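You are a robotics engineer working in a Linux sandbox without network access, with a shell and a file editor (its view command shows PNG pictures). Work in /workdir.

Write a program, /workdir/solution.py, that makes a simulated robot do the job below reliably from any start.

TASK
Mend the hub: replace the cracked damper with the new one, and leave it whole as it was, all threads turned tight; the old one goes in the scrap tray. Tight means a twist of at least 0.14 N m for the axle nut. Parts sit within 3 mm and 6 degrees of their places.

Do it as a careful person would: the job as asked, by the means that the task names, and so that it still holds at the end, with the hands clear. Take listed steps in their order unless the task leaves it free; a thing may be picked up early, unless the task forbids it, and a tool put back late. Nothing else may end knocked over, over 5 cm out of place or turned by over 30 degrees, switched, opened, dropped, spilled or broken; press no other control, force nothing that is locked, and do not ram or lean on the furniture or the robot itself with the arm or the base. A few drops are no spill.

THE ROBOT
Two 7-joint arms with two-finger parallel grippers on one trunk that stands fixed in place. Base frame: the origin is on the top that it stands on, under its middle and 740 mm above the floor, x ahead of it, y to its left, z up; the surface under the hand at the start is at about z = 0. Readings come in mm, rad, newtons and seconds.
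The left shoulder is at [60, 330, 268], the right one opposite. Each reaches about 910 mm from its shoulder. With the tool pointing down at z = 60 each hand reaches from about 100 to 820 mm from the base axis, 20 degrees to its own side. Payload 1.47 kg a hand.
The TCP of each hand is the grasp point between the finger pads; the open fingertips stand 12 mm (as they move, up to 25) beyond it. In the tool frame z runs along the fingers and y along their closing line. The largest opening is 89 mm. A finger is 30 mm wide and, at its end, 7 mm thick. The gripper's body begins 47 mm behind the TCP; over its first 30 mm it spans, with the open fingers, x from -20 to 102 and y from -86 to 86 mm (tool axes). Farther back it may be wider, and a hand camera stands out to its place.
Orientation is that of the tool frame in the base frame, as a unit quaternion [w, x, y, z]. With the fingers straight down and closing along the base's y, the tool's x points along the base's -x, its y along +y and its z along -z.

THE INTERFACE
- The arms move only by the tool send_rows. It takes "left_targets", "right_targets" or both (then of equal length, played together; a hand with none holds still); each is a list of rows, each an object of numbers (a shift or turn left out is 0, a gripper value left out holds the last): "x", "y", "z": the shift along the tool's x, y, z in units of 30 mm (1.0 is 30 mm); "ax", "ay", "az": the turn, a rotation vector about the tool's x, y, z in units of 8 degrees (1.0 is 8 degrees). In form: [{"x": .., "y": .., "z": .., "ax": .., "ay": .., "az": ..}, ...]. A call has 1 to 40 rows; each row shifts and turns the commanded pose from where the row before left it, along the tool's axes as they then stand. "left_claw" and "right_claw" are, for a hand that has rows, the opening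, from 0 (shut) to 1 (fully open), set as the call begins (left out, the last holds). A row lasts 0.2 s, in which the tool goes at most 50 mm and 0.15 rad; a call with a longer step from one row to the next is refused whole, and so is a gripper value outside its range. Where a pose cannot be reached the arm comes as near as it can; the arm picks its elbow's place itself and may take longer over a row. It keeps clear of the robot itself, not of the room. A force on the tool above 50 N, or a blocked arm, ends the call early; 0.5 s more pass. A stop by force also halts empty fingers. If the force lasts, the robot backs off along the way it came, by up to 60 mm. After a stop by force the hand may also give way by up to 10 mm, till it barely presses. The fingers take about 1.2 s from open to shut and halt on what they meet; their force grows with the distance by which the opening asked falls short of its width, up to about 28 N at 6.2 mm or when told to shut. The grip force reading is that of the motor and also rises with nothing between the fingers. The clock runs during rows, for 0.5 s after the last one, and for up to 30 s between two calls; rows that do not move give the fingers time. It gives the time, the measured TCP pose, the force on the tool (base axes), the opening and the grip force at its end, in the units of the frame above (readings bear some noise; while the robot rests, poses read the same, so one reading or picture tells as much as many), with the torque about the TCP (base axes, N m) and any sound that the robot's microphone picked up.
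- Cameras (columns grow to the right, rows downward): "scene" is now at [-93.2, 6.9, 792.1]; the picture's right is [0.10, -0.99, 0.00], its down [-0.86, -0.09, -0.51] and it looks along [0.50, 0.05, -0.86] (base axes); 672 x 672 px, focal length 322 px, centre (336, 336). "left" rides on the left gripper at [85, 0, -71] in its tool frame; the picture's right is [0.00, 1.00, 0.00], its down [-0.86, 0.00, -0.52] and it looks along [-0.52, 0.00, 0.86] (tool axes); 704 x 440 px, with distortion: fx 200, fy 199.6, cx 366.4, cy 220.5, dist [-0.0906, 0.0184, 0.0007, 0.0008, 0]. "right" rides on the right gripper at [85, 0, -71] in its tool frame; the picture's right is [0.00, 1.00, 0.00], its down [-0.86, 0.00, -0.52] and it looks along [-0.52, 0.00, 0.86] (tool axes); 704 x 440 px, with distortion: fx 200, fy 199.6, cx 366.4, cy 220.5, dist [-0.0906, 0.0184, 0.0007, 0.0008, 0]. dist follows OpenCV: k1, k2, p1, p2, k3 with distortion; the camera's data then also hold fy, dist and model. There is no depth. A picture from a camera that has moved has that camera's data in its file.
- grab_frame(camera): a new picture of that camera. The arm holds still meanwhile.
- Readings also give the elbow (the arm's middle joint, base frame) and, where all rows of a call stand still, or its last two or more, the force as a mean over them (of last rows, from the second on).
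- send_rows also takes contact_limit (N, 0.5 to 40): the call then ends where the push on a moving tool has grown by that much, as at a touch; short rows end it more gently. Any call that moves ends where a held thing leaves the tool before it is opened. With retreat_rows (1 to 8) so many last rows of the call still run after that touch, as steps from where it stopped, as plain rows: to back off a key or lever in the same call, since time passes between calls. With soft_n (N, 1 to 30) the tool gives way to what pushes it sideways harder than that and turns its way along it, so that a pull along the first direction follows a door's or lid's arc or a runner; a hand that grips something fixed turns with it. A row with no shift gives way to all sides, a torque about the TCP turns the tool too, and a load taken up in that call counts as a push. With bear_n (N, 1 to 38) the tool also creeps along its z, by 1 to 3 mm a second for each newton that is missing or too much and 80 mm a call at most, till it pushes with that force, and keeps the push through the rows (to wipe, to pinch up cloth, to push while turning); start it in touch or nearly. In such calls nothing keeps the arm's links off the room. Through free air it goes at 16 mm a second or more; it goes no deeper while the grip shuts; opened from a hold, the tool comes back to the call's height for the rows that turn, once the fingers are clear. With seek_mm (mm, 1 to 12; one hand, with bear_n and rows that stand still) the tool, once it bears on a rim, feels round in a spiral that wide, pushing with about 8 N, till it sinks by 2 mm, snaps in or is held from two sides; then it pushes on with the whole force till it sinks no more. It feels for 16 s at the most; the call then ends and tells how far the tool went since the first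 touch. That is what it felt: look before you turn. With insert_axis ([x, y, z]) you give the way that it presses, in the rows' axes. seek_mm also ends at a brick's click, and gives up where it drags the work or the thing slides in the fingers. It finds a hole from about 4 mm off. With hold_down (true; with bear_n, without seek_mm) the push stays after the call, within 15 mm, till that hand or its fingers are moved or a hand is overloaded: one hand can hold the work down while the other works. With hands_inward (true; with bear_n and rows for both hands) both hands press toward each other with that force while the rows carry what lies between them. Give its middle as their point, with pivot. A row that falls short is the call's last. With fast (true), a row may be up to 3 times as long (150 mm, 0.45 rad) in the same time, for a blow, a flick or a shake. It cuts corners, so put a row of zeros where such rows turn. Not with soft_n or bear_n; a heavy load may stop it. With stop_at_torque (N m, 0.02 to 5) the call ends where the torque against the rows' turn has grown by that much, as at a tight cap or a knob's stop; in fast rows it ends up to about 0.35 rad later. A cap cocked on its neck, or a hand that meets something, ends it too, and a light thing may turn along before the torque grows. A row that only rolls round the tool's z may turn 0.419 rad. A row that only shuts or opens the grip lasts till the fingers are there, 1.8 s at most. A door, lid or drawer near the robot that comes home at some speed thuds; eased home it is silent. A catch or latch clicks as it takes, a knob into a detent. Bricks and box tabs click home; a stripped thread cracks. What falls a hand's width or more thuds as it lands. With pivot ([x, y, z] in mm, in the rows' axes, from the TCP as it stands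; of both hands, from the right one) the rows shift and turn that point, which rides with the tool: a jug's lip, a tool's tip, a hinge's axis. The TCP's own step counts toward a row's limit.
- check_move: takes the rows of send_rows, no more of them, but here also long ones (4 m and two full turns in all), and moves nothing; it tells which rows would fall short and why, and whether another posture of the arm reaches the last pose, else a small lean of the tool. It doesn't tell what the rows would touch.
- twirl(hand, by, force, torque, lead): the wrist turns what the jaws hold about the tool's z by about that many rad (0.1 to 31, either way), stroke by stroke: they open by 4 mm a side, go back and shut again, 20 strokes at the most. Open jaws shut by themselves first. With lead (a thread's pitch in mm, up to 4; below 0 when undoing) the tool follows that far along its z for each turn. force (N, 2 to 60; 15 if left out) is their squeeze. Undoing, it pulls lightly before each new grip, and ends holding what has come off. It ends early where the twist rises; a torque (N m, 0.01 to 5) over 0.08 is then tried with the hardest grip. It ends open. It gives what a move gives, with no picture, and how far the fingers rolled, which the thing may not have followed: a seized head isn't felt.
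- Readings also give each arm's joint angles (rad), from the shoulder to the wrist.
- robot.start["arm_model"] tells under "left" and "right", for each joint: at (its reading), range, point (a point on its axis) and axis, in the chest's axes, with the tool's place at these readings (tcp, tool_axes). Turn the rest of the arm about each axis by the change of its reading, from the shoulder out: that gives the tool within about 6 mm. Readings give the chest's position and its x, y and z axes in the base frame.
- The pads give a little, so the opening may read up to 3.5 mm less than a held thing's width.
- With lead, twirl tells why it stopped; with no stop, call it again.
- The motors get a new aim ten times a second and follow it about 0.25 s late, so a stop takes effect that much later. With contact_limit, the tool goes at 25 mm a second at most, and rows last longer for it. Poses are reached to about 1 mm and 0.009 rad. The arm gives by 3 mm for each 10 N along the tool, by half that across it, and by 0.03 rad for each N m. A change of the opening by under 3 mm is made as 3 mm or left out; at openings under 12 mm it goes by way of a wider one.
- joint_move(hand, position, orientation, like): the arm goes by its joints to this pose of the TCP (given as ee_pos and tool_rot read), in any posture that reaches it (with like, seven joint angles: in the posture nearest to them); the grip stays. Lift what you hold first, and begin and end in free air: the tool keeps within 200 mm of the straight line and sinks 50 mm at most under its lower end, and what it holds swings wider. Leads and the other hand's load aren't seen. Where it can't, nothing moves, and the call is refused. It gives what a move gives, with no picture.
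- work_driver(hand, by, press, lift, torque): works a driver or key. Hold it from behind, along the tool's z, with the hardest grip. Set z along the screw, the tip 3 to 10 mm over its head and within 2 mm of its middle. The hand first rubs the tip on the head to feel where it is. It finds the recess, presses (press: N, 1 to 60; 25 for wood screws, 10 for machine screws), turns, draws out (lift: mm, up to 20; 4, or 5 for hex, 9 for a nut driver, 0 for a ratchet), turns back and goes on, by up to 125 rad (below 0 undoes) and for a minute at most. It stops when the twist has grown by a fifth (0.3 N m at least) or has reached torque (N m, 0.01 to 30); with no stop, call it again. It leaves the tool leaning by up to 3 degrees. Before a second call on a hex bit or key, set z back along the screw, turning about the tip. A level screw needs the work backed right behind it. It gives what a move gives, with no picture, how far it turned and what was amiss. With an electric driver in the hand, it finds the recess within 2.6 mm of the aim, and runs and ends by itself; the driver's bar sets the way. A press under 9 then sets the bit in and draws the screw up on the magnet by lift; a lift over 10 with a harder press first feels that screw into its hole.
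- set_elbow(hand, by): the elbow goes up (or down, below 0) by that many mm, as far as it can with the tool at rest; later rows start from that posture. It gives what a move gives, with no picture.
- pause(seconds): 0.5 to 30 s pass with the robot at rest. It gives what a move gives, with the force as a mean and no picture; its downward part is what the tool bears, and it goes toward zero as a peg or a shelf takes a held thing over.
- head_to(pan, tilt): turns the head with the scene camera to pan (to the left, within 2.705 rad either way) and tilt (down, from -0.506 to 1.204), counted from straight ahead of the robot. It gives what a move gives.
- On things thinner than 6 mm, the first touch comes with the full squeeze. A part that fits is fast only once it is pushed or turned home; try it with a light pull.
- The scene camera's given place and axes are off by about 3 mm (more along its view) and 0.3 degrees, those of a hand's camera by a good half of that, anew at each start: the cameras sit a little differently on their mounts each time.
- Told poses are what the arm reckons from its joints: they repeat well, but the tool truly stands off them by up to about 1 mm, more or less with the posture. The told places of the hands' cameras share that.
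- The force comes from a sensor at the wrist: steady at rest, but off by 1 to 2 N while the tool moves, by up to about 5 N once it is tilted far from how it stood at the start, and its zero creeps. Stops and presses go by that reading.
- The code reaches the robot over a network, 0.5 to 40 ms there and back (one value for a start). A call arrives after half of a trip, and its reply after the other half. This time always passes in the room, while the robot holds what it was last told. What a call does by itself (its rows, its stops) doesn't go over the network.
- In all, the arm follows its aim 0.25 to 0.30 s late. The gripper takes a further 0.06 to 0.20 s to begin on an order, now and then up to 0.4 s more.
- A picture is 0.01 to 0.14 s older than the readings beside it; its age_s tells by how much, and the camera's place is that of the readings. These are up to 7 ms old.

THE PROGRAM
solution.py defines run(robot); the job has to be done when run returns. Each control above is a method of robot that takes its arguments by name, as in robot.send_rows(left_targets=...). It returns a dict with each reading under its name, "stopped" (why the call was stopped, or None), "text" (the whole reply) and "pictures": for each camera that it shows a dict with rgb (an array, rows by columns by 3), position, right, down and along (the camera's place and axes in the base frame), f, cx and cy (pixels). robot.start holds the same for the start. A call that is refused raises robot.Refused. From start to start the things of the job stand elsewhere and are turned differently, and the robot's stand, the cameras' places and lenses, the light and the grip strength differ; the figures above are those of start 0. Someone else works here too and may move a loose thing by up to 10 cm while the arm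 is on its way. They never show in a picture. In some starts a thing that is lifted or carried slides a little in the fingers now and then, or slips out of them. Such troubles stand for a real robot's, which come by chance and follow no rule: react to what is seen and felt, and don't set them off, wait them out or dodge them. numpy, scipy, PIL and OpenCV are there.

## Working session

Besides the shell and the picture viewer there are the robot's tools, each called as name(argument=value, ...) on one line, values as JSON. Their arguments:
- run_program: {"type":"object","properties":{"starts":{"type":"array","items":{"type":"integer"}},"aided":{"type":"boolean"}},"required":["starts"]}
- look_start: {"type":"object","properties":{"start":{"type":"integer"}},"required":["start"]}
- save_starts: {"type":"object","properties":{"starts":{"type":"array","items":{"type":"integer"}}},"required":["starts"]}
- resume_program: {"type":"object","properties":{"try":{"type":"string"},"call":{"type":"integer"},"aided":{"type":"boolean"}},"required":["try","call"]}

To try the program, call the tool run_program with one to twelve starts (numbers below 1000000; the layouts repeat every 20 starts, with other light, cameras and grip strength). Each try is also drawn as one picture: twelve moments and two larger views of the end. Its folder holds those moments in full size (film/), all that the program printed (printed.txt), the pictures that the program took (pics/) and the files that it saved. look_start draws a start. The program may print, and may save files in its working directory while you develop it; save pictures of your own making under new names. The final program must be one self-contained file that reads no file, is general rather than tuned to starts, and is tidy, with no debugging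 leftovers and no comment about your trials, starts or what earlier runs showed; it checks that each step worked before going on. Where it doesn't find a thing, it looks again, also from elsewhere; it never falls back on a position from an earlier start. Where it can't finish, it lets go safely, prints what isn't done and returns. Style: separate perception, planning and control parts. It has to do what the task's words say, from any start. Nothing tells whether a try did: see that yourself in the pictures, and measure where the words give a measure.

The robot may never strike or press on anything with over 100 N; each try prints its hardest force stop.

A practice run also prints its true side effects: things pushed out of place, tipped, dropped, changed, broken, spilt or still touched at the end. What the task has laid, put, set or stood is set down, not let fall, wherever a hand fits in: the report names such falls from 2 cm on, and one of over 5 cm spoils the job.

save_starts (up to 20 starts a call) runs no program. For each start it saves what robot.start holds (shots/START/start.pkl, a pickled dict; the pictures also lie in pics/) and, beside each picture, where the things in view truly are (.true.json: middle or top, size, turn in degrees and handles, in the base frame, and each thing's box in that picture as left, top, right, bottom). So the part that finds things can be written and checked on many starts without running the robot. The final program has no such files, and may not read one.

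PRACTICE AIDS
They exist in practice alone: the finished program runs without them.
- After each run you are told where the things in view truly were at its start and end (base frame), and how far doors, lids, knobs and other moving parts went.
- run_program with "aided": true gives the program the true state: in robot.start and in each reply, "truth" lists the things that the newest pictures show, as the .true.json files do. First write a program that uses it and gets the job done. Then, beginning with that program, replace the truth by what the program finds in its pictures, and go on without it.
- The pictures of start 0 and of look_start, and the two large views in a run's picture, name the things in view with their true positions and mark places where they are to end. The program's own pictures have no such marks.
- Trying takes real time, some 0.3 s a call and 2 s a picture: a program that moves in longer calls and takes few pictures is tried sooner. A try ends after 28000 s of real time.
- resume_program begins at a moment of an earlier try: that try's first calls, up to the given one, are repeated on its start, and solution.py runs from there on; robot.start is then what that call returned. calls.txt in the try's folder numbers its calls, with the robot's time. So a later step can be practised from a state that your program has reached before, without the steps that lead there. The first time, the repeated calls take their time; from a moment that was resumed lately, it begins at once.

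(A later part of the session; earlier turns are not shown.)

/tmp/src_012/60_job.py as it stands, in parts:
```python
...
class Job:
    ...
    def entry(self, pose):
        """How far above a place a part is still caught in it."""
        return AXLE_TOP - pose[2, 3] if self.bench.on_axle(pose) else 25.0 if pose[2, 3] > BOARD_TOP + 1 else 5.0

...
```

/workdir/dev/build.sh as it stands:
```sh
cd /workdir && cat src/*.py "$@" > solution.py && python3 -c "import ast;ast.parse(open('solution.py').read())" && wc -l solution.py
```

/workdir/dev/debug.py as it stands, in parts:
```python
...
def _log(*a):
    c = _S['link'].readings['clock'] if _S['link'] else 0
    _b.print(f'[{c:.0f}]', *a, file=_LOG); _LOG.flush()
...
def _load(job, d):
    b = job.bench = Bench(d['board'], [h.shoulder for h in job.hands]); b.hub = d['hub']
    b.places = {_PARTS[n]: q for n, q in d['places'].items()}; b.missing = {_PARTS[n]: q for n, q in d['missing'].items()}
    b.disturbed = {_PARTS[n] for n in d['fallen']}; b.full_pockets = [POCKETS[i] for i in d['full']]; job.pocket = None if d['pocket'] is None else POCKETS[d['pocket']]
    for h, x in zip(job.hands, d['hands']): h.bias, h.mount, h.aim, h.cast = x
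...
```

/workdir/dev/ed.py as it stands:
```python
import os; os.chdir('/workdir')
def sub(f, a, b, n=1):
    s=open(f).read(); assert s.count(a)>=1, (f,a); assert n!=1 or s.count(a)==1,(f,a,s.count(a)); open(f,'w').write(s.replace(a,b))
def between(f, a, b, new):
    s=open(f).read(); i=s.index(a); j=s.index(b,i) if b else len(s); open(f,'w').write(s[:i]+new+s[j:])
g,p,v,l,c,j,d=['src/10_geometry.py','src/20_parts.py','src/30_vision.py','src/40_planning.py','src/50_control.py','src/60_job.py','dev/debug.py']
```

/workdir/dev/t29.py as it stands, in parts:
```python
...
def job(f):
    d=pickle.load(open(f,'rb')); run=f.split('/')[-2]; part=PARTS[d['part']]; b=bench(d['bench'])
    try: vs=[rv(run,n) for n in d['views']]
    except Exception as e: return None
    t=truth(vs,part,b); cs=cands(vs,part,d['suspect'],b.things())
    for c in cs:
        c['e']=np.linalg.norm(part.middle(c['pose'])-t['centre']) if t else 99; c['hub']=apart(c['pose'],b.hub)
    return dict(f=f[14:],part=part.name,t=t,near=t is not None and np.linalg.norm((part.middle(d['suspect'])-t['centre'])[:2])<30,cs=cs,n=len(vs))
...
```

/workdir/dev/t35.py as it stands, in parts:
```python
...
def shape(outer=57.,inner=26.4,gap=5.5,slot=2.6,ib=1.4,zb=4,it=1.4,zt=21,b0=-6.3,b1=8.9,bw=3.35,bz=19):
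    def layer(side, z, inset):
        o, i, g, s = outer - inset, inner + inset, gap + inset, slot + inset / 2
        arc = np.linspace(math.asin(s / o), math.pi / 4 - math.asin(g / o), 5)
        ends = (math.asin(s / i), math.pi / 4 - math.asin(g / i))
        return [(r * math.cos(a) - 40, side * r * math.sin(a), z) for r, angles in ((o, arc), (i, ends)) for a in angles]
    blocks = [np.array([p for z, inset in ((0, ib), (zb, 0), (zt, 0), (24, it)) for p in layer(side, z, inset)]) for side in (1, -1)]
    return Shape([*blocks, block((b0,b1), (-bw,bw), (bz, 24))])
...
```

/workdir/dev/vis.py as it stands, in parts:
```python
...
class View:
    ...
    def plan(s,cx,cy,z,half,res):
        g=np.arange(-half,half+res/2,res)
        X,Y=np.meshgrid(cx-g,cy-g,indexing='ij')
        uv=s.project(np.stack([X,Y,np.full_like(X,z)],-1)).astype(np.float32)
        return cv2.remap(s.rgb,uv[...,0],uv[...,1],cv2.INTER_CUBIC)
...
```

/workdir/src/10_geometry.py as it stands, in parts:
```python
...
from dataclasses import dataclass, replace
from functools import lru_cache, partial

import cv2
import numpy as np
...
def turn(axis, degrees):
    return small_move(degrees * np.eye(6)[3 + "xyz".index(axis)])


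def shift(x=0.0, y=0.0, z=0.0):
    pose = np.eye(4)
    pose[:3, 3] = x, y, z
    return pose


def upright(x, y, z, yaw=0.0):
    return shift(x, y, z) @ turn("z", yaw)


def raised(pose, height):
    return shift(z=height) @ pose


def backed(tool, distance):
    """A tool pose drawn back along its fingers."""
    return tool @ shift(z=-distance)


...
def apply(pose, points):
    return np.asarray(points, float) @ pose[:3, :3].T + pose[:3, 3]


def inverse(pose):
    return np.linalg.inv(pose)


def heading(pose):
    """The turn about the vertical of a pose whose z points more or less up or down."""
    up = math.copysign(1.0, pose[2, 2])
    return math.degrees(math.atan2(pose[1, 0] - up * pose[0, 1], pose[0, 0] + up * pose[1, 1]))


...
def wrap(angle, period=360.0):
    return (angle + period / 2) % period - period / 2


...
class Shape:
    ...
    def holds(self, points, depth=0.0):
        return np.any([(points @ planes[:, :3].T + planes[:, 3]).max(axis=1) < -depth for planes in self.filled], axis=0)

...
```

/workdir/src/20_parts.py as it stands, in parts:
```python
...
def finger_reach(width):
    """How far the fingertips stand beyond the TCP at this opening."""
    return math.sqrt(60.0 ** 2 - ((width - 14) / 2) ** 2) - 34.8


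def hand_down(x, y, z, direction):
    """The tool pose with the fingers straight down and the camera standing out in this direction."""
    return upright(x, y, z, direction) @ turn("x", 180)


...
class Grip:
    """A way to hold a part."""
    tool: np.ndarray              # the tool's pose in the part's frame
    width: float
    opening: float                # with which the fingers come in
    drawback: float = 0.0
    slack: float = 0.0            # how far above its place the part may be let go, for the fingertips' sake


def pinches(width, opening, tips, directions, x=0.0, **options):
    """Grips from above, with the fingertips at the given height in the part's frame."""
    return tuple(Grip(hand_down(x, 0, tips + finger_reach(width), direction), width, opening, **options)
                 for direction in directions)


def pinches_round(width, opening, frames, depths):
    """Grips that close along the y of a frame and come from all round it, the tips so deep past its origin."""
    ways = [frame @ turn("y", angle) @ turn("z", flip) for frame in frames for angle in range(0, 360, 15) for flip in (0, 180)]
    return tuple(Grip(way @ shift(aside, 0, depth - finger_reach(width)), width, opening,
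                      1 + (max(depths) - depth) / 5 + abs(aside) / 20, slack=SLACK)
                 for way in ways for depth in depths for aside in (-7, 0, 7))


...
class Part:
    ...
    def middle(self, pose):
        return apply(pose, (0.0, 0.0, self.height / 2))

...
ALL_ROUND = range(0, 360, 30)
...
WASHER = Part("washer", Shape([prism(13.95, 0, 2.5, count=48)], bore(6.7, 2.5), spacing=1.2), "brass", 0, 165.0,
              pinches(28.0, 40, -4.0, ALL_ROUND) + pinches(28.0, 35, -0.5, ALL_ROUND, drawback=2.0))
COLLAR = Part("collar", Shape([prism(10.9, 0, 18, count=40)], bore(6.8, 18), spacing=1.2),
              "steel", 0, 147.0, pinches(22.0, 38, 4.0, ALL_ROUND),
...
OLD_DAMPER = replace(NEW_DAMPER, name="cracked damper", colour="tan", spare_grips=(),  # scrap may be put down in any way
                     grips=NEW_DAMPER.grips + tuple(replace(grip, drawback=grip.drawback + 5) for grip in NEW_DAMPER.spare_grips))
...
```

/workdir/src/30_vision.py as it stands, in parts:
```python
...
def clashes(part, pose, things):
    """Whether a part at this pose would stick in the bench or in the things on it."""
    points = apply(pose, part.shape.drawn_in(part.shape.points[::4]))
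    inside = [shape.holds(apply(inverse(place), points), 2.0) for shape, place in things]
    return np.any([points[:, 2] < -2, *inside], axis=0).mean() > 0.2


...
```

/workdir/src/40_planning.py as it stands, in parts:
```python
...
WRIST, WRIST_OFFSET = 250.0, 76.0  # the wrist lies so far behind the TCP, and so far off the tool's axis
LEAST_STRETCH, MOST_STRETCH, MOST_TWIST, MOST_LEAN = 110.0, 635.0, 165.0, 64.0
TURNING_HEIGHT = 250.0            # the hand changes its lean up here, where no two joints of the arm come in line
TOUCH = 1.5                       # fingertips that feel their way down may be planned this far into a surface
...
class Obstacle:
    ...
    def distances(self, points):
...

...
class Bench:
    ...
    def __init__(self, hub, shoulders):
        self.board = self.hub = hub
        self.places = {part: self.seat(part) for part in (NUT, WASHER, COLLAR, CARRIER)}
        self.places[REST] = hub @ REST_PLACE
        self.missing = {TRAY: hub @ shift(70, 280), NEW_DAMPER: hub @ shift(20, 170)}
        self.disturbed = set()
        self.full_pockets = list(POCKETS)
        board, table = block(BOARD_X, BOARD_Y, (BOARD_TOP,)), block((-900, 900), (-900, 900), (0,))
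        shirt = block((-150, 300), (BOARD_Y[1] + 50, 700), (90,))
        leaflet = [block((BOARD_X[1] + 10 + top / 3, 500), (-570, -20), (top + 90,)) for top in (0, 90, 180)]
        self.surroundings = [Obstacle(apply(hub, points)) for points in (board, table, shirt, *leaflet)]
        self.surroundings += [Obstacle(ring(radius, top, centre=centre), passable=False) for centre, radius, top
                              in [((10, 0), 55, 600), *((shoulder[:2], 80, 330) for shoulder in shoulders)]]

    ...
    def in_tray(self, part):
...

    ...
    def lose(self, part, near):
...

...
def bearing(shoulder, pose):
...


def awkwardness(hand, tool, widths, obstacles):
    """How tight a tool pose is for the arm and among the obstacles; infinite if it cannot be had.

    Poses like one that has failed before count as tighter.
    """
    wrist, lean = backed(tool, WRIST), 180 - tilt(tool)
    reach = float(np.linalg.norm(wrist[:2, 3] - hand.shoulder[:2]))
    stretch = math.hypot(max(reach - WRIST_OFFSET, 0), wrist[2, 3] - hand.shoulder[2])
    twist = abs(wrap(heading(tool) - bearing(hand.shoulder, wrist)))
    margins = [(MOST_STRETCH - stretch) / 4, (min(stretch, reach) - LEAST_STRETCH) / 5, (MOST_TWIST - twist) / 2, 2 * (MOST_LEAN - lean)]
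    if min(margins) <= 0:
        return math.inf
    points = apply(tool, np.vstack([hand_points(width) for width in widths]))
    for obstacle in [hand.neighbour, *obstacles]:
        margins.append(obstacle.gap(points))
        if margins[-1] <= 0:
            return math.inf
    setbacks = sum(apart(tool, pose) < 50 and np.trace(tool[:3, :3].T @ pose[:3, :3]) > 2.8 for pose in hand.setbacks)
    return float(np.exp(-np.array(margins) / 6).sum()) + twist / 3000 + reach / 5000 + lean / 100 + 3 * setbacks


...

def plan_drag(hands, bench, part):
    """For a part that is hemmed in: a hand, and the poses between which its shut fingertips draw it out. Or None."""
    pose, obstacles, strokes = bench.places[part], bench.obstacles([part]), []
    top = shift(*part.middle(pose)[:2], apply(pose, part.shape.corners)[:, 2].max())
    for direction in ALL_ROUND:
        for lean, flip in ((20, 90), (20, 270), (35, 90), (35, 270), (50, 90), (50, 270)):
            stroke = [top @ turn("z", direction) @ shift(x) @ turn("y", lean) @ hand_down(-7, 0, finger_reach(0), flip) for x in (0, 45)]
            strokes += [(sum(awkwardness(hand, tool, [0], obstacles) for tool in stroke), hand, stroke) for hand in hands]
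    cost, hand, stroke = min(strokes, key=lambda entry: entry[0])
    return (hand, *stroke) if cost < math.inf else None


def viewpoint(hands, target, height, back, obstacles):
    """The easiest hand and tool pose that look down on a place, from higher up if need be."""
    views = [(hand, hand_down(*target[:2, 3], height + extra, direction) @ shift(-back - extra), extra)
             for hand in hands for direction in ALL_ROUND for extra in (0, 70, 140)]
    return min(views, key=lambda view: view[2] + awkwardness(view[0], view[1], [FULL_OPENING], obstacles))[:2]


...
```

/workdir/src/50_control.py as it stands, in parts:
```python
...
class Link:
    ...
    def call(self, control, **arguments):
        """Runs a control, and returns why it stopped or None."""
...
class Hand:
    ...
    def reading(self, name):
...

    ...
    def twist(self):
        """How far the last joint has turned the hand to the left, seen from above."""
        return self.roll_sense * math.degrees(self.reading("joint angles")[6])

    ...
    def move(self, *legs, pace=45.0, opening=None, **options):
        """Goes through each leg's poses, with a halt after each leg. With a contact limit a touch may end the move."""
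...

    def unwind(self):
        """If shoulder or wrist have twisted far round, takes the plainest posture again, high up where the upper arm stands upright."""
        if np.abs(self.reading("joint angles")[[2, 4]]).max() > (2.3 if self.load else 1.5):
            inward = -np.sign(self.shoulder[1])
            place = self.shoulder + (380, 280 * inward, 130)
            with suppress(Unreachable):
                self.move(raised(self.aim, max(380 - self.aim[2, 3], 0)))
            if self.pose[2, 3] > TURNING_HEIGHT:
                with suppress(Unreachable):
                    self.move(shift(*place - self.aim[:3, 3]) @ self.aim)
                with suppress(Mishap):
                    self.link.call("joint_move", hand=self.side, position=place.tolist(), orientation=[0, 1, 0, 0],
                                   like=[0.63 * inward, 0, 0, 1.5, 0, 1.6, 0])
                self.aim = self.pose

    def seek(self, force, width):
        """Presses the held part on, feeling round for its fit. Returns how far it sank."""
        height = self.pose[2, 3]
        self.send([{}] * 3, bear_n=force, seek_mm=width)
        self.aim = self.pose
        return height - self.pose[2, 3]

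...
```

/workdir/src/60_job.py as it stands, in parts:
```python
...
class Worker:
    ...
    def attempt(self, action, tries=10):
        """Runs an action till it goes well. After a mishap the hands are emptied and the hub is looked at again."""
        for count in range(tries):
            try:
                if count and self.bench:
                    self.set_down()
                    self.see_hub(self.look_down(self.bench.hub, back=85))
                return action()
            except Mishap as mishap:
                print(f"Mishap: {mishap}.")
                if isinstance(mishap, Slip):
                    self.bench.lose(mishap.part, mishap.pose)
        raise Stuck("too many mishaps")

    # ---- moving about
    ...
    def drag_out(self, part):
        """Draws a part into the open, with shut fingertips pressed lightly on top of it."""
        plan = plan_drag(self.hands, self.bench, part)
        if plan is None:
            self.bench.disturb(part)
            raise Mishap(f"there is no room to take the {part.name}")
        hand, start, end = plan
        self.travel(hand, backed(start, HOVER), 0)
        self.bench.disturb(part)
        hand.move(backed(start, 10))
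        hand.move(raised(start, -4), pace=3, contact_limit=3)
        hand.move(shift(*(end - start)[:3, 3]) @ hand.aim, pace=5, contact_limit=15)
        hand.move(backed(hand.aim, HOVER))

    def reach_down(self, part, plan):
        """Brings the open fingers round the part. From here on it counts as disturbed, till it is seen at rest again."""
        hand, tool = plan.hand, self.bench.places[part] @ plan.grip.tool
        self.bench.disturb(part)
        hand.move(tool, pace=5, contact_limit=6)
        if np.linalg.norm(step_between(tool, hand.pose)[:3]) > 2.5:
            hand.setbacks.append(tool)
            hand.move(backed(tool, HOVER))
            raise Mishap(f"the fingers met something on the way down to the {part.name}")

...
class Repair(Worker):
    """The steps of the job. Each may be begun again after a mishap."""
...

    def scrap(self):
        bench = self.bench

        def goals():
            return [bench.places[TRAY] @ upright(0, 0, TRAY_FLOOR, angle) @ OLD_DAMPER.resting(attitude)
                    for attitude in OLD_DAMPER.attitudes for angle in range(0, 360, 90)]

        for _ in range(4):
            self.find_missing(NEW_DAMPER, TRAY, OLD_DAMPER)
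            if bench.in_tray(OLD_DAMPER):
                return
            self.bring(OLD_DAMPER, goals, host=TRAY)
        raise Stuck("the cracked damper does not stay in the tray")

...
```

```bash
cd /workdir; grep "saved state" runs/031_start10/log.txt | sed -n 7,16p; cat > dev/e20.py <<'EOF'

def _steps2(self):
    _S['job']=self; _load(self,_S['state'])
    return [('exp', partial(_exp,self))]
Repair.steps=_steps2
def _exp(job):
    hand=job.hands[0]; inward=1
    def jm(place, like):
        try: hand.link.call("joint_move", hand=hand.side, position=list(map(float,place)), orientation=[0,1,0,0], like=like)
        except Mishap as m: _log('RES refused', m)
        hand.aim=hand.pose; _log('RES', place, like, hand.reading('joint angles').round(2), hand.link.readings['text'][-200:].replace('\n',' | '))
    up=hand.shoulder+(380,280,130)
    hand.move(raised(hand.aim, max(380-hand.aim[2,3],0))); hand.move(shift(*up-hand.aim[:3,3])@hand.aim)
    _log('RES at', hand.reading('joint angles').round(2))
    for place,like in PLACES:
        jm(hand.shoulder+place, like)
        if abs(hand.reading('joint angles')[2])<1.2:
            jm(hand.shoulder+(300,220,130), [-2.4,0.35,2.9,1.8,0,1.6,0])
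        hand.move(shift(*up-hand.aim[:3,3])@hand.aim); _log('RES back', hand.reading('joint angles').round(2))
PLACES=[((340,250,130),[.63,-.17,0,1.7,0,1.6,0]),((300,220,130),[.63,-.35,0,1.8,0,1.6,0]),((300,120,130),[.4,-.5,0,1.9,0,1.6,0]),((280,0,130),[0,-.65,0,2.1,0,1.7,0])]*2
EOF
```

```text
[363] saved state at call 96 step 3
[467] saved state at call 140 step 4
[511] saved state at call 163 step 5
[524] saved state at call 169 step 6
[603] saved state at call 199 step 6
[603] saved state at call 199 step 6
[664] saved state at call 215 step 6
[664] saved state at call 215 step 6
[790] saved state at call 252 step 6
[840] saved state at call 265 step 7
```

```bash
cd /workdir; echo "RESUME=('031_start10',140)" >> dev/e20.py; sh dev/build.sh dev/debug.py dev/e20.py
```

```text
1777 solution.py
```

resume_program(try="031_start10", call=140, aided=false)

```text
start 10: the program ran to its end; ended at 565 s after 61 calls; force stops 0; side effects: none; picture: runs/033_start10/film.png
truly, at the start (base frame, mm): damper middle [275.0, 111.0, 24.0], turned -131.0 degrees; damper middle [262.0, -27.0, 100.0], turned 45.0 degrees; damper middle [206.0, -27.0, 100.0], turned 135.0 degrees; sprocket carrier middle [234.0, -55.0, 119.0], turned -90.0 degrees; axle collar middle [234.0, -55.0, 156.0], turned -90.0 degrees; axle washer middle [234.0, -55.0, 166.0], turned -90.0 degrees; axle nut middle [234.0, -55.0, 174.0], turned -90.0 degrees; cracked damper middle [206.0, -83.0, 100.0], turned -135.0 degrees; scrap tray top [322.0, 275.0, 16.0], turned -90.0 degrees; wheel hub middle [234.0, -55.0, 98.0], turned -90.0 degrees; hub board middle [302.0, -55.0, 10.0], turned -90.0 degrees; scrap tray middle [322.0, 275.0, 26.0], turned -90.0 degrees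; hub leaflet middle [591.0, -361.0, 133.0], turned -90.0 degrees
truly, at the end (base frame, mm): damper middle [275.0, 111.0, 24.0], turned -131.0 degrees; damper middle [262.0, -83.0, 100.0], turned -45.0 degrees; damper middle [262.0, -27.0, 100.0], turned 45.0 degrees; damper middle [206.0, -27.0, 100.0], turned 135.0 degrees; sprocket carrier middle [234.0, -55.0, 119.0], turned -90.0 degrees; axle collar middle [395.0, -40.0, 21.0], turned -113.0 degrees; axle washer middle [282.0, -385.0, 20.0], turned -120.0 degrees; axle nut middle [395.0, -98.0, 19.0], turned 123.0 degrees; cracked damper middle [206.0, -83.0, 100.0], turned -135.0 degrees; scrap tray top [322.0, 275.0, 16.0], turned -90.0 degrees; hub board middle [302.0, -55.0, 10.0], turned -90.0 degrees; wheel hub middle [234.0, -55.0, 98.0], turned -90.0 degrees; scrap tray middle [322.0, 275.0, 26.0], turned -90.0 degrees; hub leaflet middle [591.0, -361.0, 133.0], turned -90.0 degrees
Mishap: the left hand did not get to its goal: out of reach.
Mishap: the left hand did not get to its goal: out of reach.
Mishap: the left hand did not get to its goal: out of reach.
Mishap: the left hand did not get to its goal: out of reach.
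Mishap: the left hand did not get to its goal: out of reach.
Mishap: the left hand did not get to its goal: out of reach.
Mishap: the left hand did not get to its goal: out of reach.
Mishap: the left hand did not get to its goal: out of reach.
Mishap: the left hand did not get to its goal: out of reach.
Mishap: the left hand did not get to its goal: out of reach.
Stopped: too many mishaps. Not done: take the hands away.
Mishap: the left hand did not get to its goal: out of reach.
Mishap: the left hand did not get to its goal: out of reach.
Mishap: the left hand did not get to its goal: out of reach.
```

```bash
cd /workdir; grep RES runs/033_start10/log.txt | sed -E 's/\] [^]]*(head pan|chest).*/]/' | cut -c1-200
```

```text
[472] RES at [-1.9  -0.    2.54  1.55 -0.    1.59  0.64]
[475] RES [400.  -80.2 397.9] [0.63, -0.17, 0, 1.7, 0, 1.6, 0] [ 0.18 -0.18  0.4   1.73  0.07  1.58  0.57] ht_joint angles: [0.178, -0.18, 0.398, 1.73, 0.072, 1.581, 0.567] | right_elbow: [51.0, -311.
[479] RES [ 360.  -110.2  397.9] [-2.4, 0.35, 2.9, 1.8, 0, 1.6, 0] [-2.26  0.34  2.95  1.89 -0.07  1.58  0.7 ] _joint angles: [-2.26, 0.342, 2.948, 1.892, -0.066, 1.583, 0.695] | right_elbow: [36.1, -
[480] RES back [-2.04 -0.01  2.68  1.54  0.    1.59  0.63]
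[484] RES [ 360.  -110.2  397.9] [0.63, -0.35, 0, 1.8, 0, 1.6, 0] [ 0.11 -0.37  0.4   1.89  0.14  1.6   0.49] t_joint angles: [0.112, -0.368, 0.401, 1.887, 0.14, 1.595, 0.494] | right_elbow: [-2.0, -3
[488] RES [ 360.  -110.2  397.9] [-2.4, 0.35, 2.9, 1.8, 0, 1.6, 0] [-2.26  0.34  2.95  1.89 -0.06  1.59  0.69] _joint angles: [-2.26, 0.339, 2.946, 1.887, -0.065, 1.588, 0.691] | right_elbow: [37.1, -
[489] RES back [-2.   -0.01  2.63  1.54  0.    1.6   0.63]
[492] RES [ 360.  -210.2  397.9] [0.4, -0.5, 0, 1.9, 0, 1.6, 0] [ 0.29 -0.49  0.06  2.02  0.03  1.62  0.35] joint angles: [0.293, -0.492, 0.061, 2.018, 0.028, 1.618, 0.346] | right_elbow: [-29.0, -354
[496] RES [ 360.  -110.2  397.9] [-2.4, 0.35, 2.9, 1.8, 0, 1.6, 0] [-2.26  0.34  2.95  1.89 -0.06  1.58  0.7 ] _joint angles: [-2.262, 0.34, 2.948, 1.888, -0.065, 1.585, 0.695] | right_elbow: [35.9, -
[498] RES back [-2.02 -0.01  2.65  1.55  0.    1.59  0.63]
[501] RES [ 340.  -330.2  397.9] [0, -0.65, 0, 2.1, 0, 1.7, 0] [-0.   -0.63  0.    2.11  0.    1.66 -0.  ] ngles: [-0.002, -0.628, 0.002, 2.108, 0.0, 1.663, -0.003] | right_elbow: [-70.1, -330.0, 535.
[505] RES [ 360.  -110.2  397.9] [-2.4, 0.35, 2.9, 1.8, 0, 1.6, 0] [-2.26  0.34  2.94  1.89 -0.06  1.59  0.69] _joint angles: [-2.258, 0.34, 2.943, 1.887, -0.063, 1.588, 0.693] | right_elbow: [37.1, -
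[507] RES back [-2.03 -0.02  2.66  1.54  0.01  1.6   0.63]
[510] RES [400.  -80.2 397.9] [0.63, -0.17, 0, 1.7, 0, 1.6, 0] [ 0.15 -0.18  0.42  1.74  0.08  1.57  0.56] _joint angles: [0.154, -0.185, 0.417, 1.735, 0.077, 1.574, 0.565] | right_elbow: [50.0, -309.
[514] RES [ 360.  -110.2  397.9] [-2.4, 0.35, 2.9, 1.8, 0, 1.6, 0] [-2.26  0.34  2.95  1.88 -0.06  1.59  0.69] t_joint angles: [-2.26, 0.337, 2.946, 1.885, -0.063, 1.59, 0.693] | right_elbow: [37.0, -
[515] RES back [-2.02 -0.01  2.65  1.54  0.01  1.6   0.62]
[518] RES [ 360.  -110.2  397.9] [0.63, -0.35, 0, 1.8, 0, 1.6, 0] [ 0.11 -0.36  0.4   1.88  0.14  1.6   0.49] ight_joint angles: [0.108, -0.365, 0.403, 1.881, 0.14, 1.6, 0.49] | right_elbow: [-1.1, -3
[522] RES [ 360.  -110.2  397.9] [-2.4, 0.35, 2.9, 1.8, 0, 1.6, 0] [-2.26  0.34  2.95  1.89 -0.06  1.59  0.7 ] joint angles: [-2.262, 0.339, 2.948, 1.887, -0.063, 1.588, 0.695] | right_elbow: [35.9, -
[523] RES back [-2.02 -0.01  2.66  1.54  0.01  1.59  0.63]
[527] RES [ 360.  -210.2  397.9] [0.4, -0.5, 0, 1.9, 0, 1.6, 0] [ 0.29 -0.49  0.06  2.01  0.03  1.62  0.35] _joint angles: [0.291, -0.492, 0.059, 2.014, 0.03, 1.616, 0.347] | right_elbow: [-29.0, -354
[531] RES [ 360.  -110.2  397.9] [-2.4, 0.35, 2.9, 1.8, 0, 1.6, 0] [-2.26  0.34  2.95  1.89 -0.06  1.58  0.7 ] t_joint angles: [-2.26, 0.342, 2.946, 1.89, -0.063, 1.585, 0.696] | right_elbow: [35.9, -
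[532] RES back [-2.03 -0.01  2.66  1.54  0.01  1.59  0.63]
[536] RES [ 340.  -330.2  397.9] [0, -0.65, 0, 2.1, 0, 1.7, 0] [ 0.   -0.63  0.    2.11 -0.    1.66  0.  ] t angles: [0.003, -0.63, 0.0, 2.11, -0.003, 1.662, 0.003] | right_elbow: [-70.0, -330.0, 535.
[540] RES [ 360.  -110.2  397.9] [-2.4, 0.35, 2.9, 1.8, 0, 1.6, 0] [-2.26  0.34  2.95  1.89 -0.06  1.58  0.7 ] _joint angles: [-2.262, 0.34, 2.948, 1.888, -0.065, 1.585, 0.698] | right_elbow: [36.0, -
[541] RES back [-2.02 -0.01  2.65  1.54  0.    1.59  0.64]
```

```bash
cd /workdir; grep -E "\. +\S+ l " runs/033_start10/log.txt | head -5 | cut -c1-330; echo; grep -E "\. +\S+ l " runs/031_start10/log.txt | awk -F'[][]' '$2>400 && $2<540' | cut -c1-330
```

```text
[542]    . send_ l 16  (392.7,-30.3,133.4 h-59.2 t0.4) F [-0.1, 0.3, -0.2] Tz -0.02 w 37.5 J 0.2 0.2 0.6 2.1 -0.2 0.9 -0.1 ez 544 STOP out of reach ['left : row 3 (row 3: the arm would meet the other arm; short by 28.0 mm and 0.052 rad)']
[543]    . send_ l 12  (392.8,-30.5,133.4 h-59.2 t0.4) F [-0.1, 0.2, -0.5] Tz -0.02 w 37.5 J 0.2 0.2 0.6 2.1 -0.2 0.9 -0.1 ez 544 STOP out of reach ['left : row 1 (row 1: the arm would meet the other arm; short by 45.0 mm and 0.087 rad)']
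[544]    . send_ l 12  (392.8,-30.5,133.4 h-59.2 t0.4) F [0.2, 0.1, -0.1] Tz -0.02 w 37.5 J 0.2 0.2 0.6 2.1 -0.2 0.9 -0.1 ez 544 STOP out of reach ['left : row 1 (row 1: the arm would meet the other arm; short by 45.0 mm and 0.087 rad)']
[545]    . send_ l 12  (392.8,-30.5,133.4 h-59.2 t0.4) F [0.1, 0.0, -0.1] Tz -0.02 w 37.5 J 0.2 0.2 0.6 2.1 -0.2 0.9 -0.1 ez 544 STOP out of reach ['left : row 1 (row 1: the arm would meet the other arm; short by 45.0 mm and 0.087 rad)']
[546]    . send_ l 12  (392.8,-30.5,133.4 h-59.2 t0.4) F [-0.1, 0.2, -0.3] Tz -0.02 w 37.5 J 0.2 0.2 0.6 2.1 -0.2 0.9 -0.1 ez 544 STOP out of reach ['left : row 1 (row 1: the arm would meet the other arm; short by 45.0 mm and 0.087 rad)']

[413]    . set_e l 0 {'by': 200} (310.2,459.9,329.8 h0.0 t0.4) F [0.0, -0.1, -0.3] Tz 0.0 w 88.8 J -0.2 -0.7 -0.2 2.3 -0.1 1.5 -0.4 ez 528 STOP out of reach ['left : row 1']
[417]    . send_ l 17 {'left_claw': 1.0} (319.8,-120.8,85.2 h-29.9 t0.3) F [-0.4, 0.1, -0.3] Tz -0.01 w 88.8 J 0.4 0.5 0.7 2.0 -0.4 0.8 0.8 ez 511  
[422]    . send_ l 19 {'left_claw': 1.0} (320.3,-120.9,166.5 h-150.0 t0.4) F [0.2, 0.3, -0.1] Tz -0.03 w 88.8 J -0.0 0.6 1.2 1.9 -0.6 1.1 -1.2 ez 509  
[428]    . send_ l 30 {'left_claw': 1.0} (320.5,-121.0,166.4 h90.2 t0.3) F [-0.1, 0.0, -0.4] Tz -0.02 w 88.8 J 0.5 0.3 0.6 1.9 -0.2 1.0 2.7 ez 539  
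[433]    . send_ l 16 {'left_claw': 1.0} (431.2,40.4,225.6 h-29.8 t0.2) F [-0.1, -0.2, -0.2] Tz -0.01 w 88.8 J 0.2 0.0 0.5 2.0 -0.0 1.1 0.1 ez 561  
[436]    . send_ l 4 {'left_claw': 1.0} (382.7,50.3,83.9 h-29.9 t0.2) F [-0.2, 0.1, -0.5] Tz -0.02 w 88.8 J 0.2 0.1 0.5 2.4 -0.1 0.7 0.3 ez 554  
[440]    . send_ l 16 {'left_claw': 1.0} (382.7,50.8,83.0 h-150.2 t0.2) F [-0.2, -0.4, -0.4] Tz -0.02 w 88.8 J 0.0 0.1 0.7 2.4 -0.1 0.7 -1.8 ez 554  
[448]    . send_ l 33 {'left_claw': 1.0} (383.0,51.7,83.0 h89.8 t0.1) F [-0.1, -0.2, -0.6] Tz -0.02 w 88.8 J 0.4 0.1 0.3 2.4 -0.1 0.7 2.3 ez 554  
[454]    . send_ l 20 {'left_claw': 0.42696629213483145} (383.9,50.2,85.0 h-58.4 t0.1) F [0.0, 0.4, -0.3] Tz -0.02 w 37.5 J 0.1 0.1 0.6 2.4 -0.1 0.7 -0.2 ez 554  
[455]    . send_ l 1  (384.7,51.0,77.4 h-59.5 t0.1) F [-0.2, 0.0, -0.2] Tz -0.02 w 37.5 J 0.1 0.1 0.6 2.4 -0.1 0.6 -0.2 ez 552  
[457]    . send_ l 8 {'contact_limit': 6} (384.0,50.4,40.7 h-59.0 t0.1) F [-0.3, 0.0, -0.2] Tz -0.02 w 37.5 J 0.2 0.2 0.5 2.4 -0.2 0.5 -0.1 ez 541  
[458]    . send_ l 1 {'left_claw': 0.0} (384.1,50.5,40.8 h-59.0 t0.1) F [0.1, 0.4, -0.1] Tz -0.01 w 21.6 J 0.2 0.2 0.5 2.4 -0.2 0.5 -0.1 ez 541  
[460]    . send_ l 3  (383.9,51.1,58.0 h-59.0 t0.1) F [-0.2, -0.1, -0.7] Tz -0.02 w 21.6 J 0.1 0.2 0.6 2.4 -0.2 0.6 -0.2 ez 547  
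[462]    . send_ l 8  (393.4,-39.4,62.8 h-60.1 t0.2) F [0.1, -0.1, -0.6] Tz -0.02 w 21.6 J 0.3 0.4 0.5 2.1 -0.3 0.7 0.0 ez 522  
[463]    . send_ l 1  (394.0,-40.8,52.8 h-60.2 t0.3) F [0.0, -0.2, -0.4] Tz -0.02 w 21.6 J 0.3 0.4 0.5 2.1 -0.3 0.7 0.0 ez 517  
[465]    . send_ l 7 {'contact_limit': 4.0} (394.4,-40.3,40.5 h-60.1 t0.3) F [-0.4, 0.0, 0.2] Tz -0.02 w 21.6 J 0.3 0.4 0.5 2.1 -0.4 0.7 0.0 ez 512 STOP stopped in row 6 (left hand): the force on the tool changed by as much as was asked; the c 
[466]    . send_ l 1 {'left_claw': 0.42696629213483145} (394.4,-40.3,40.4 h-60.1 t0.3) F [-0.1, 0.2, -0.2] Tz -0.03 w 37.5 J 0.3 0.4 0.5 2.1 -0.4 0.7 0.0 ez 512  
[467]    . send_ l 3  (394.1,-41.0,85.5 h-60.1 t0.2) F [0.0, -0.2, -0.4] Tz -0.02 w 37.5 J 0.3 0.3 0.6 2.1 -0.3 0.8 -0.0 ez 528  
[472]    . send_ l 16  (311.1,461.0,327.7 h0.1 t0.3) F [-0.1, -0.1, -0.2] Tz -0.02 w 37.5 J -0.3 -0.7 -0.1 2.3 -0.1 1.5 -0.4 ez 529  
[539]    . send_ l 8 {'left_claw': 1.0} (235.3,151.2,225.0 h-59.7 t0.3) F [0.0, 0.3, -0.4] Tz -0.01 w 88.3 J 0.3 -0.9 0.4 2.7 0.3 1.3 -0.6 ez 492  
```

```bash
cd /workdir; rm -rf /tmp/src_031; cp -r src /tmp/src_031; python3 - <<'EOF'
exec(open('/workdir/dev/ed.py').read())
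# A: flat washer
sub(p,'''    slack: float = 0.0            # how far above its place the part may be let go, for the fingertips' sake
''','''    slack: float = 0.0            # how far above its place the part may be let go, for the fingertips' sake
    feel: float = 0.0             # how much farther the fingertips go, to touch what the part lies on
''')
between(p,'def pinches(','def pinches_round','''def pinches(width, opening, tips, directions, x=0.0, asides=(0,), drawback=0.0, feel=0.0):
    """Grips from above, with the fingertips at the given height in the part's frame."""
    return tuple(Grip(hand_down(x, 0, tips + finger_reach(width), direction) @ shift(aside), width, opening,
                      drawback + abs(aside) / 10, feel=feel) for direction in directions for aside in asides)


''')
sub(p,'''pinches(28.0, 40, -4.0, ALL_ROUND) + pinches(28.0, 35, -0.5, ALL_ROUND, drawback=2.0))''',
'''pinches(28.0, 40, -4.0, ALL_ROUND)
              + pinches(28.0, 35, -0.5, ALL_ROUND, asides=(-7, 0, 7), drawback=2.0, feel=1.5))''')
sub(j,"hand.move(tool, pace=5, contact_limit=6)","hand.move(backed(tool, -plan.grip.feel), pace=5, contact_limit=6)")
# B: under other things
sub(v,'''"""Whether a part at this pose would stick in the bench or in the things on it."""''','''"""Whether a part at this pose would stick in the bench, or in or just under the things on it."""''')
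sub(v,"inside = [shape.holds(apply(inverse(place), points), 2.0) for shape, place in things]",
      "inside = [shape.holds(apply(inverse(place), points + (0, 0, rise)), 2.0) for shape, place in things for rise in (0, 4)]")
# C: drag
between(l,'def plan_drag','def viewpoint','''def plan_drag(hands, bench, part):
    """For a part that is hemmed in: a hand, and the poses between which its shut fingertips draw it out. Or None."""
    pose, obstacles, strokes = bench.places[part], bench.obstacles([part]), []
    heights = apply(pose, part.shape.corners)[:, 2]
    walls = [obstacle for obstacle in obstacles if obstacle.top > heights.min() + 3]
    for direction in ALL_ROUND:
        way = [upright(*part.middle(pose)[:2], heights.max(), direction) @ shift(x) for x in (0, 15, 30, 45)]
        if all(wall.distances(np.array(way)[1:, :3, 3]).min() > 0.8 * part.radius for wall in walls):
            for lean, flip in product((20, 35, 50), (90, 270)):
                stroke = [place @ turn("y", lean) @ hand_down(-7, 0, finger_reach(0), flip) for place in (way[0], way[-1])]
                strokes += [(sum(awkwardness(hand, tool, [0], obstacles) for tool in stroke), hand, stroke) for hand in hands]
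    cost, hand, stroke = min(strokes, key=lambda entry: entry[0], default=(math.inf, None, None))
    return (hand, *stroke) if cost < math.inf else None


''')
sub(g,"from functools import lru_cache, partial\n","from functools import lru_cache, partial\nfrom itertools import product\n")
sub(j,"hand.move(shift(*(end - start)[:3, 3]) @ hand.aim, pace=5, contact_limit=15)","hand.move(shift(*(end - start)[:3, 3]) @ hand.aim, pace=4, bear_n=4)")
# D: unwind
between(c,'    def unwind','    def seek','''    def unwind(self):
        """If shoulder or wrist have twisted far round, takes the plainest posture again.

        It begins high up, where the upper arm stands upright and the shoulder can turn under it.
        """
        if np.abs(self.reading("joint angles")[[2, 4]]).max() > (2.3 if self.load else 1.5):
            with suppress(Unreachable):
                self.move(raised(self.aim, max(380 - self.aim[2, 3], 0)))
            if self.pose[2, 3] > TURNING_HEIGHT:
                place = self.shoulder + (380, -math.copysign(280, self.shoulder[1]), 130)
                with suppress(Unreachable):
                    self.move(shift(*place - self.aim[:3, 3]) @ self.aim)
                with suppress(Mishap):
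                    self.link.call("joint_move", hand=self.side, position=(self.shoulder + (300, 0, 130)).tolist(),
                                   orientation=[0, 1, 0, 0], like=[0, -0.6, 0, 2.1, 0, 1.6, 0])
                self.aim = self.pose

''')
# E: elbow
sub(l,'''LEAST_STRETCH, MOST_STRETCH, MOST_TWIST, MOST_LEAN = 110.0, 635.0, 165.0, 64.0
''','''UPPER_ARM, FOREARM = 298.0, 351.0
LEAST_STRETCH, MOST_STRETCH, MOST_TWIST, MOST_LEAN = 110.0, 635.0, 165.0, 64.0
ELBOW_ROOM = 240.0                # an elbow that stands farther out from the shoulder may swing into the wall
''')
sub(l,'''def awkwardness(''','''def elbow_reach(ahead, above):
    """How far behind the shoulder the elbow stands when the wrist is so far ahead of it and above it."""
    stretch = math.hypot(ahead, above)
    spread = np.clip((UPPER_ARM ** 2 + stretch ** 2 - FOREARM ** 2) / (2 * UPPER_ARM * stretch), -1, 1)
    return -UPPER_ARM * math.cos(math.atan2(above, ahead) + math.acos(spread))


def awkwardness(''')
sub(l,'''    stretch = math.hypot(max(reach - WRIST_OFFSET, 0), wrist[2, 3] - hand.shoulder[2])
    twist = abs(wrap(heading(tool) - bearing(hand.shoulder, wrist)))
    margins = [(MOST_STRETCH - stretch) / 4, (min(stretch, reach) - LEAST_STRETCH) / 5, (MOST_TWIST - twist) / 2, 2 * (MOST_LEAN - lean)]
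''','''    ahead, above = max(reach - WRIST_OFFSET, 1.0), wrist[2, 3] - hand.shoulder[2]
    stretch, twist = math.hypot(ahead, above), abs(wrap(heading(tool) - bearing(hand.shoulder, wrist)))
    margins = [(MOST_STRETCH - stretch) / 4, (min(stretch, reach) - LEAST_STRETCH) / 5, ELBOW_ROOM - elbow_reach(ahead, above),
               (MOST_TWIST - twist) / 2, 2 * (MOST_LEAN - lean)]
''')
# F: fallen into the tray
sub(l,"        self.disturbed = set()\n","        self.disturbed, self.fallen = set(), set()\n")
sub(j,'''                    self.bench.lose(mishap.part, mishap.pose)
''','''                    self.bench.lose(mishap.part, mishap.pose)
                    self.bench.fallen.add(mishap.part)
''')
sub(j,'''    def scrap(self):
        bench = self.bench
''','''    def scrap(self):
        """Lays the cracked damper in the tray. If it has fallen in, it is taken up and laid down properly."""
        bench = self.bench
''')
sub(j,'''            if bench.in_tray(OLD_DAMPER):
                return
''','''            if bench.in_tray(OLD_DAMPER) and OLD_DAMPER not in bench.fallen:
                return
            bench.fallen.discard(OLD_DAMPER)
''')
EOF
sh dev/build.sh dev/debug.py; cat dev/t21.py; ls runs/031_start44/loc*.pkl; grep "saved state" runs/031_start15/log.txt | tail -32 | head -16
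```

```text
1777 solution.py
import os
os.environ['OMP_NUM_THREADS']=os.environ['OPENBLAS_NUM_THREADS']='1'
exec(open('/workdir/dev/pv.py').read()); cv2.setNumThreads(1)
PARTS={p.name:p for p in (NUT,WASHER,COLLAR,CARRIER,NEW_DAMPER,OLD_DAMPER,TRAY,REST)}
TN={'axle nut':'axle nut','washer':'axle washer','collar':'axle collar','sprocket carrier':'sprocket carrier','new damper':'damper','cracked damper':'cracked damper'}
SH=[np.array([60,-330,268.]),np.array([60,330,268.])]
def bench(d):
    b=Bench(d['hub'],SH); b.places={PARTS[n]:q for n,q in d['places'].items()}; b.full_pockets=[POCKETS[i] for i in d['full']]; return b
def truth(vs,part,b):
    for v in vs:
        for t in v.truth:
            if t['name']==TN[part.name] and not (part is NEW_DAMPER and any(np.linalg.norm(NEW_DAMPER.middle(b.hub@q)-t['centre'])<4 for q in b.full_pockets)): return t
def job(f):
    d=pickle.load(open(f,'rb')); run=f.split('/')[-2]; part=PARTS[d['part']]; b=bench(d['bench']); t0=time.time()
    if 'fields' in d:
        v=rv(run,d['view']); t=truth([v],part,b)
        if t is None or (part is CARRIER and t['tilt']>90 and len(CARRIER.attitudes)==1): return None
        s=suspects(v,part,b.landings(part,d['fields'][0][0]),b.things())
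        e=[np.linalg.norm((part.middle(p)-t['centre'])[:2]) for p in s]; ok=bool(e) and e[0]<25
        return ok,f"{run[2:3]}_{run[9:]} v{d['view']} {part.name[:9]} true {t['centre']} t{t['tilt']} far {np.linalg.norm(d['fields'][0][0][:2,3]-t['centre'][:2]):.0f} err {[round(x) for x in e[:5]]} m {[(round(merit([v.without(b.things())],part,p,b.things()),2),round(float(contrast(v,part,p)),2)) for p in s[:3]]}",time.time()-t0,part.name
    vs=[rv(run,n) for n in d['views']]; t=truth(vs,part,b); p=locate(vs,part,d['suspect'],b.things())
    near=t is not None and np.linalg.norm((part.middle(d['suspect'])-t['centre'])[:2])<30
    if p is None: ok=not near; txt='None'
    else:
        e=np.linalg.norm(part.middle(p)-t['centre']) if t else 99; dt=abs(tilt(p)-t['tilt']) if t else 99
        if part in (WASHER,COLLAR) and t: dt=min(dt,abs(180-tilt(p)-t['tilt']))
        ok=e<3 and dt<6; txt=f"{part.middle(p).round()} t{tilt(p):.0f} e {e:.1f} m {merit(vs,part,p,b.things()):.2f}"
    return ok,f"{run[2:3]}_{run[9:]} v{d['views'][-1]} {part.name[:9]} true {t and t['centre']} t{t and t['tilt']} near {near} -> {txt}",time.time()-t0,part.name
if __name__=='__main__':
    from multiprocessing import Pool
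    import collections
    fs=sorted(glob.glob('/workdir/runs/'+sys.argv[1])); seen=collections.Counter(); keep=[]
    for f in fs:
        k=(f.split('/')[-2],pickle.load(open(f,'rb'))['part']); seen[k]+=1
        if seen[k]<=int(sys.argv[2]): keep.append(f)
    with Pool(2) as P: R=[r for r in P.map(job,keep,1) if r]
    for ok,txt,dt,n in R:
        if not ok or len(sys.argv)>3: print('ok ' if ok else 'BAD',txt)
    print(sum(r[0] for r in R),'of',len(R),{n[:7]:round(np.mean([r[2] for r in R if r[3]==n]),1) for n in {r[3] for r in R}})
runs/031_start44/loc019.pkl
runs/031_start44/loc025.pkl
runs/031_start44/loc029.pkl
runs/031_start44/loc040.pkl
runs/031_start44/loc046.pkl
runs/031_start44/loc049.pkl
runs/031_start44/loc055.pkl
runs/031_start44/loc058.pkl
runs/031_start44/loc064.pkl
runs/031_start44/loc069.pkl
runs/031_start44/loc076.pkl
runs/031_start44/loc083.pkl
runs/031_start44/loc090.pkl
runs/031_start44/loc097.pkl
[1342] saved state at call 446 step 10
[1367] saved state at call 459 step 10
[1392] saved state at call 472 step 10
[1418] saved state at call 485 step 10
[1443] saved state at call 498 step 10
[1473] saved state at call 513 step 10
[1473] saved state at call 513 step 10
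[1499] saved state at call 526 step 10
[1526] saved state at call 539 step 10
[1553] saved state at call 552 step 10
[1580] saved state at call 565 step 10
[1607] saved state at call 578 step 10
[1634] saved state at call 591 step 10
[1662] saved state at call 604 step 10
[1693] saved state at call 619 step 10
[1693] saved state at call 619 step 10
```

```bash
cd /workdir; python3 dev/t21.py '031_start44/loc*.pkl' 99 v | cut -c1-150; grep "saved state" runs/031_start15/log.txt | awk -F'[][]' '$2>1170 && $2<1300'; cat > dev/e21.py <<'EOF'

RESUME=('031_start15',420)
EOF
sh dev/build.sh dev/debug.py dev/e21.py
```

```text
ok  1_44 v19 axle nut true [540.0, -166.0, 10.0] t90 near True -> [ 541. -167.    8.] t90 e 2.4 m 0.61
BAD 1_44 v25 axle nut true [379.0, -333.0, 19.0] t0 near True -> None
ok  1_44 v29 axle nut true [340.0, -384.0, 19.0] t0 near True -> [ 341. -384.   18.] t0 e 1.1 m 0.67
ok  1_44 v40 washer true [229.0, -273.0, 132.0] t180 near True -> [ 229. -273.  132.] t0 e 0.5 m 0.87
ok  1_44 v46 washer true [235.0, -273.0, 132.0] t180 near False -> None
ok  1_44 v49 washer true [235.0, -273.0, 132.0] t180 near True -> [ 235. -273.  131.] t0 e 0.7 m 0.90
ok  1_44 v55 washer true [253.0, -273.0, 132.0] t180 near False -> None
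BAD 1_44 v58 washer true [253.0, -273.0, 132.0] t180 near False -> [ 396. -249.   11.] t0 e 189.1 m 0.45
BAD 1_44 v64 washer true [253.0, -273.0, 132.0] t180 near False -> [ 396. -249.   11.] t0 e 189.0 m 0.48
BAD 1_44 v69 washer true [253.0, -273.0, 132.0] t180 near False -> [ 397. -250.   11.] t0 e 189.7 m 0.55
ok  1_44 v76 washer true [253.0, -273.0, 132.0] t180 near True -> [ 254. -273.  132.] t0 e 1.0 m 0.87
ok  1_44 v83 washer true [280.0, -394.0, 13.0] t0 near True -> [ 281. -394.   13.] t0 e 0.9 m 0.92
ok  1_44 v90 washer true [281.0, -386.0, 13.0] t0 near True -> [ 282. -386.   14.] t0 e 1.1 m 0.92
ok  1_44 v97 washer true [283.0, -393.0, 13.0] t0 near True -> [ 283. -393.   14.] t0 e 1.0 m 0.92
10 of 14 {'washer': np.float64(2.4), 'axle nu': np.float64(7.0)}
[1182] saved state at call 370 step 10
[1182] saved state at call 370 step 10
[1221] saved state at call 388 step 10
[1221] saved state at call 388 step 10
[1262] saved state at call 407 step 10
[1262] saved state at call 407 step 10
[1289] saved state at call 420 step 10
1779 solution.py
```

resume_program(try="031_start15", call=420, aided=true)

```text
start 15: the program ran to its end; ended at 1743 s after 164 calls; force stops 0; side effects: hub cracked was dropped, not set down; picture: runs/034_start15/film.png
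truly, at the start (base frame, mm): damper middle [259.0, 14.0, 24.0], turned -117.0 degrees; damper middle [256.0, -127.0, 100.0], turned 135.0 degrees; sprocket carrier middle [284.0, -155.0, 119.0], turned -90.0 degrees; axle collar middle [284.0, -155.0, 156.0], turned -90.0 degrees; axle washer middle [284.0, -155.0, 166.0], turned -90.0 degrees; axle nut middle [284.0, -155.0, 174.0], turned -90.0 degrees; scrap tray top [372.0, 175.0, 16.0], turned -90.0 degrees; wheel hub middle [284.0, -155.0, 98.0], turned -90.0 degrees; hub board middle [352.0, -155.0, 10.0], turned -90.0 degrees; hub leaflet middle [623.0, -413.0, 133.0], turned -91.0 degrees; scrap tray middle [372.0, 175.0, 26.0], turned -90.0 degrees
truly, at the end (base frame, mm): damper middle [251.0, -179.0, 114.0], turned -146.0 degrees; damper middle [312.0, -183.0, 100.0], turned -45.0 degrees; damper middle [312.0, -127.0, 100.0], turned 45.0 degrees; damper middle [256.0, -127.0, 100.0], turned 135.0 degrees; sprocket carrier middle [339.0, -344.0, 40.0], turned -91.0 degrees; axle collar middle [443.0, -139.0, 21.0], turned -79.0 degrees; axle washer middle [285.0, -155.0, 107.0], turned -121.0 degrees; axle nut middle [445.0, -198.0, 19.0], turned 61.0 degrees; cracked damper middle [408.0, 181.0, 33.0], turned 169.0 degrees; scrap tray top [372.0, 175.0, 16.0], turned -90.0 degrees; blue work t-shirt middle [318.0, 393.0, 43.0], its own corners (two of the hem, then the upper outer ends) [[434.0, 359.0, 2.0], [364.0, 501.0, 2.0], [314.0, 471.0, 9.0], [343.0, 351.0, 1.0]], the middle of its top edge [251.0, 497.0, 5.0], 12% lying open; hub leaflet middle [623.0, -413.0, 133.0], turned -91.0 degrees; red bullet plug middle [152.0, 616.0, 6.0], turned -180.0 degrees; wheel hub middle [284.0,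 -155.0, 98.0], turned -90.0 degrees; scrap tray middle [372.0, 175.0, 26.0], turned -90.0 degrees; hub board middle [352.0, -155.0, 10.0], turned -90.0 degrees
Mishap: the right hand did not get to its goal: it fell short.
Mishap: the washer does not lie as it was put.
Mishap: the right hand did not get to its goal: it fell short.
Mishap: the right hand did not get to its goal: it fell short.
Stopped: the washer is not to be seen. Not done: refit the washer; refit and tighten the axle nut; check that the cracked damper is still in the tray; take the hands away.
```

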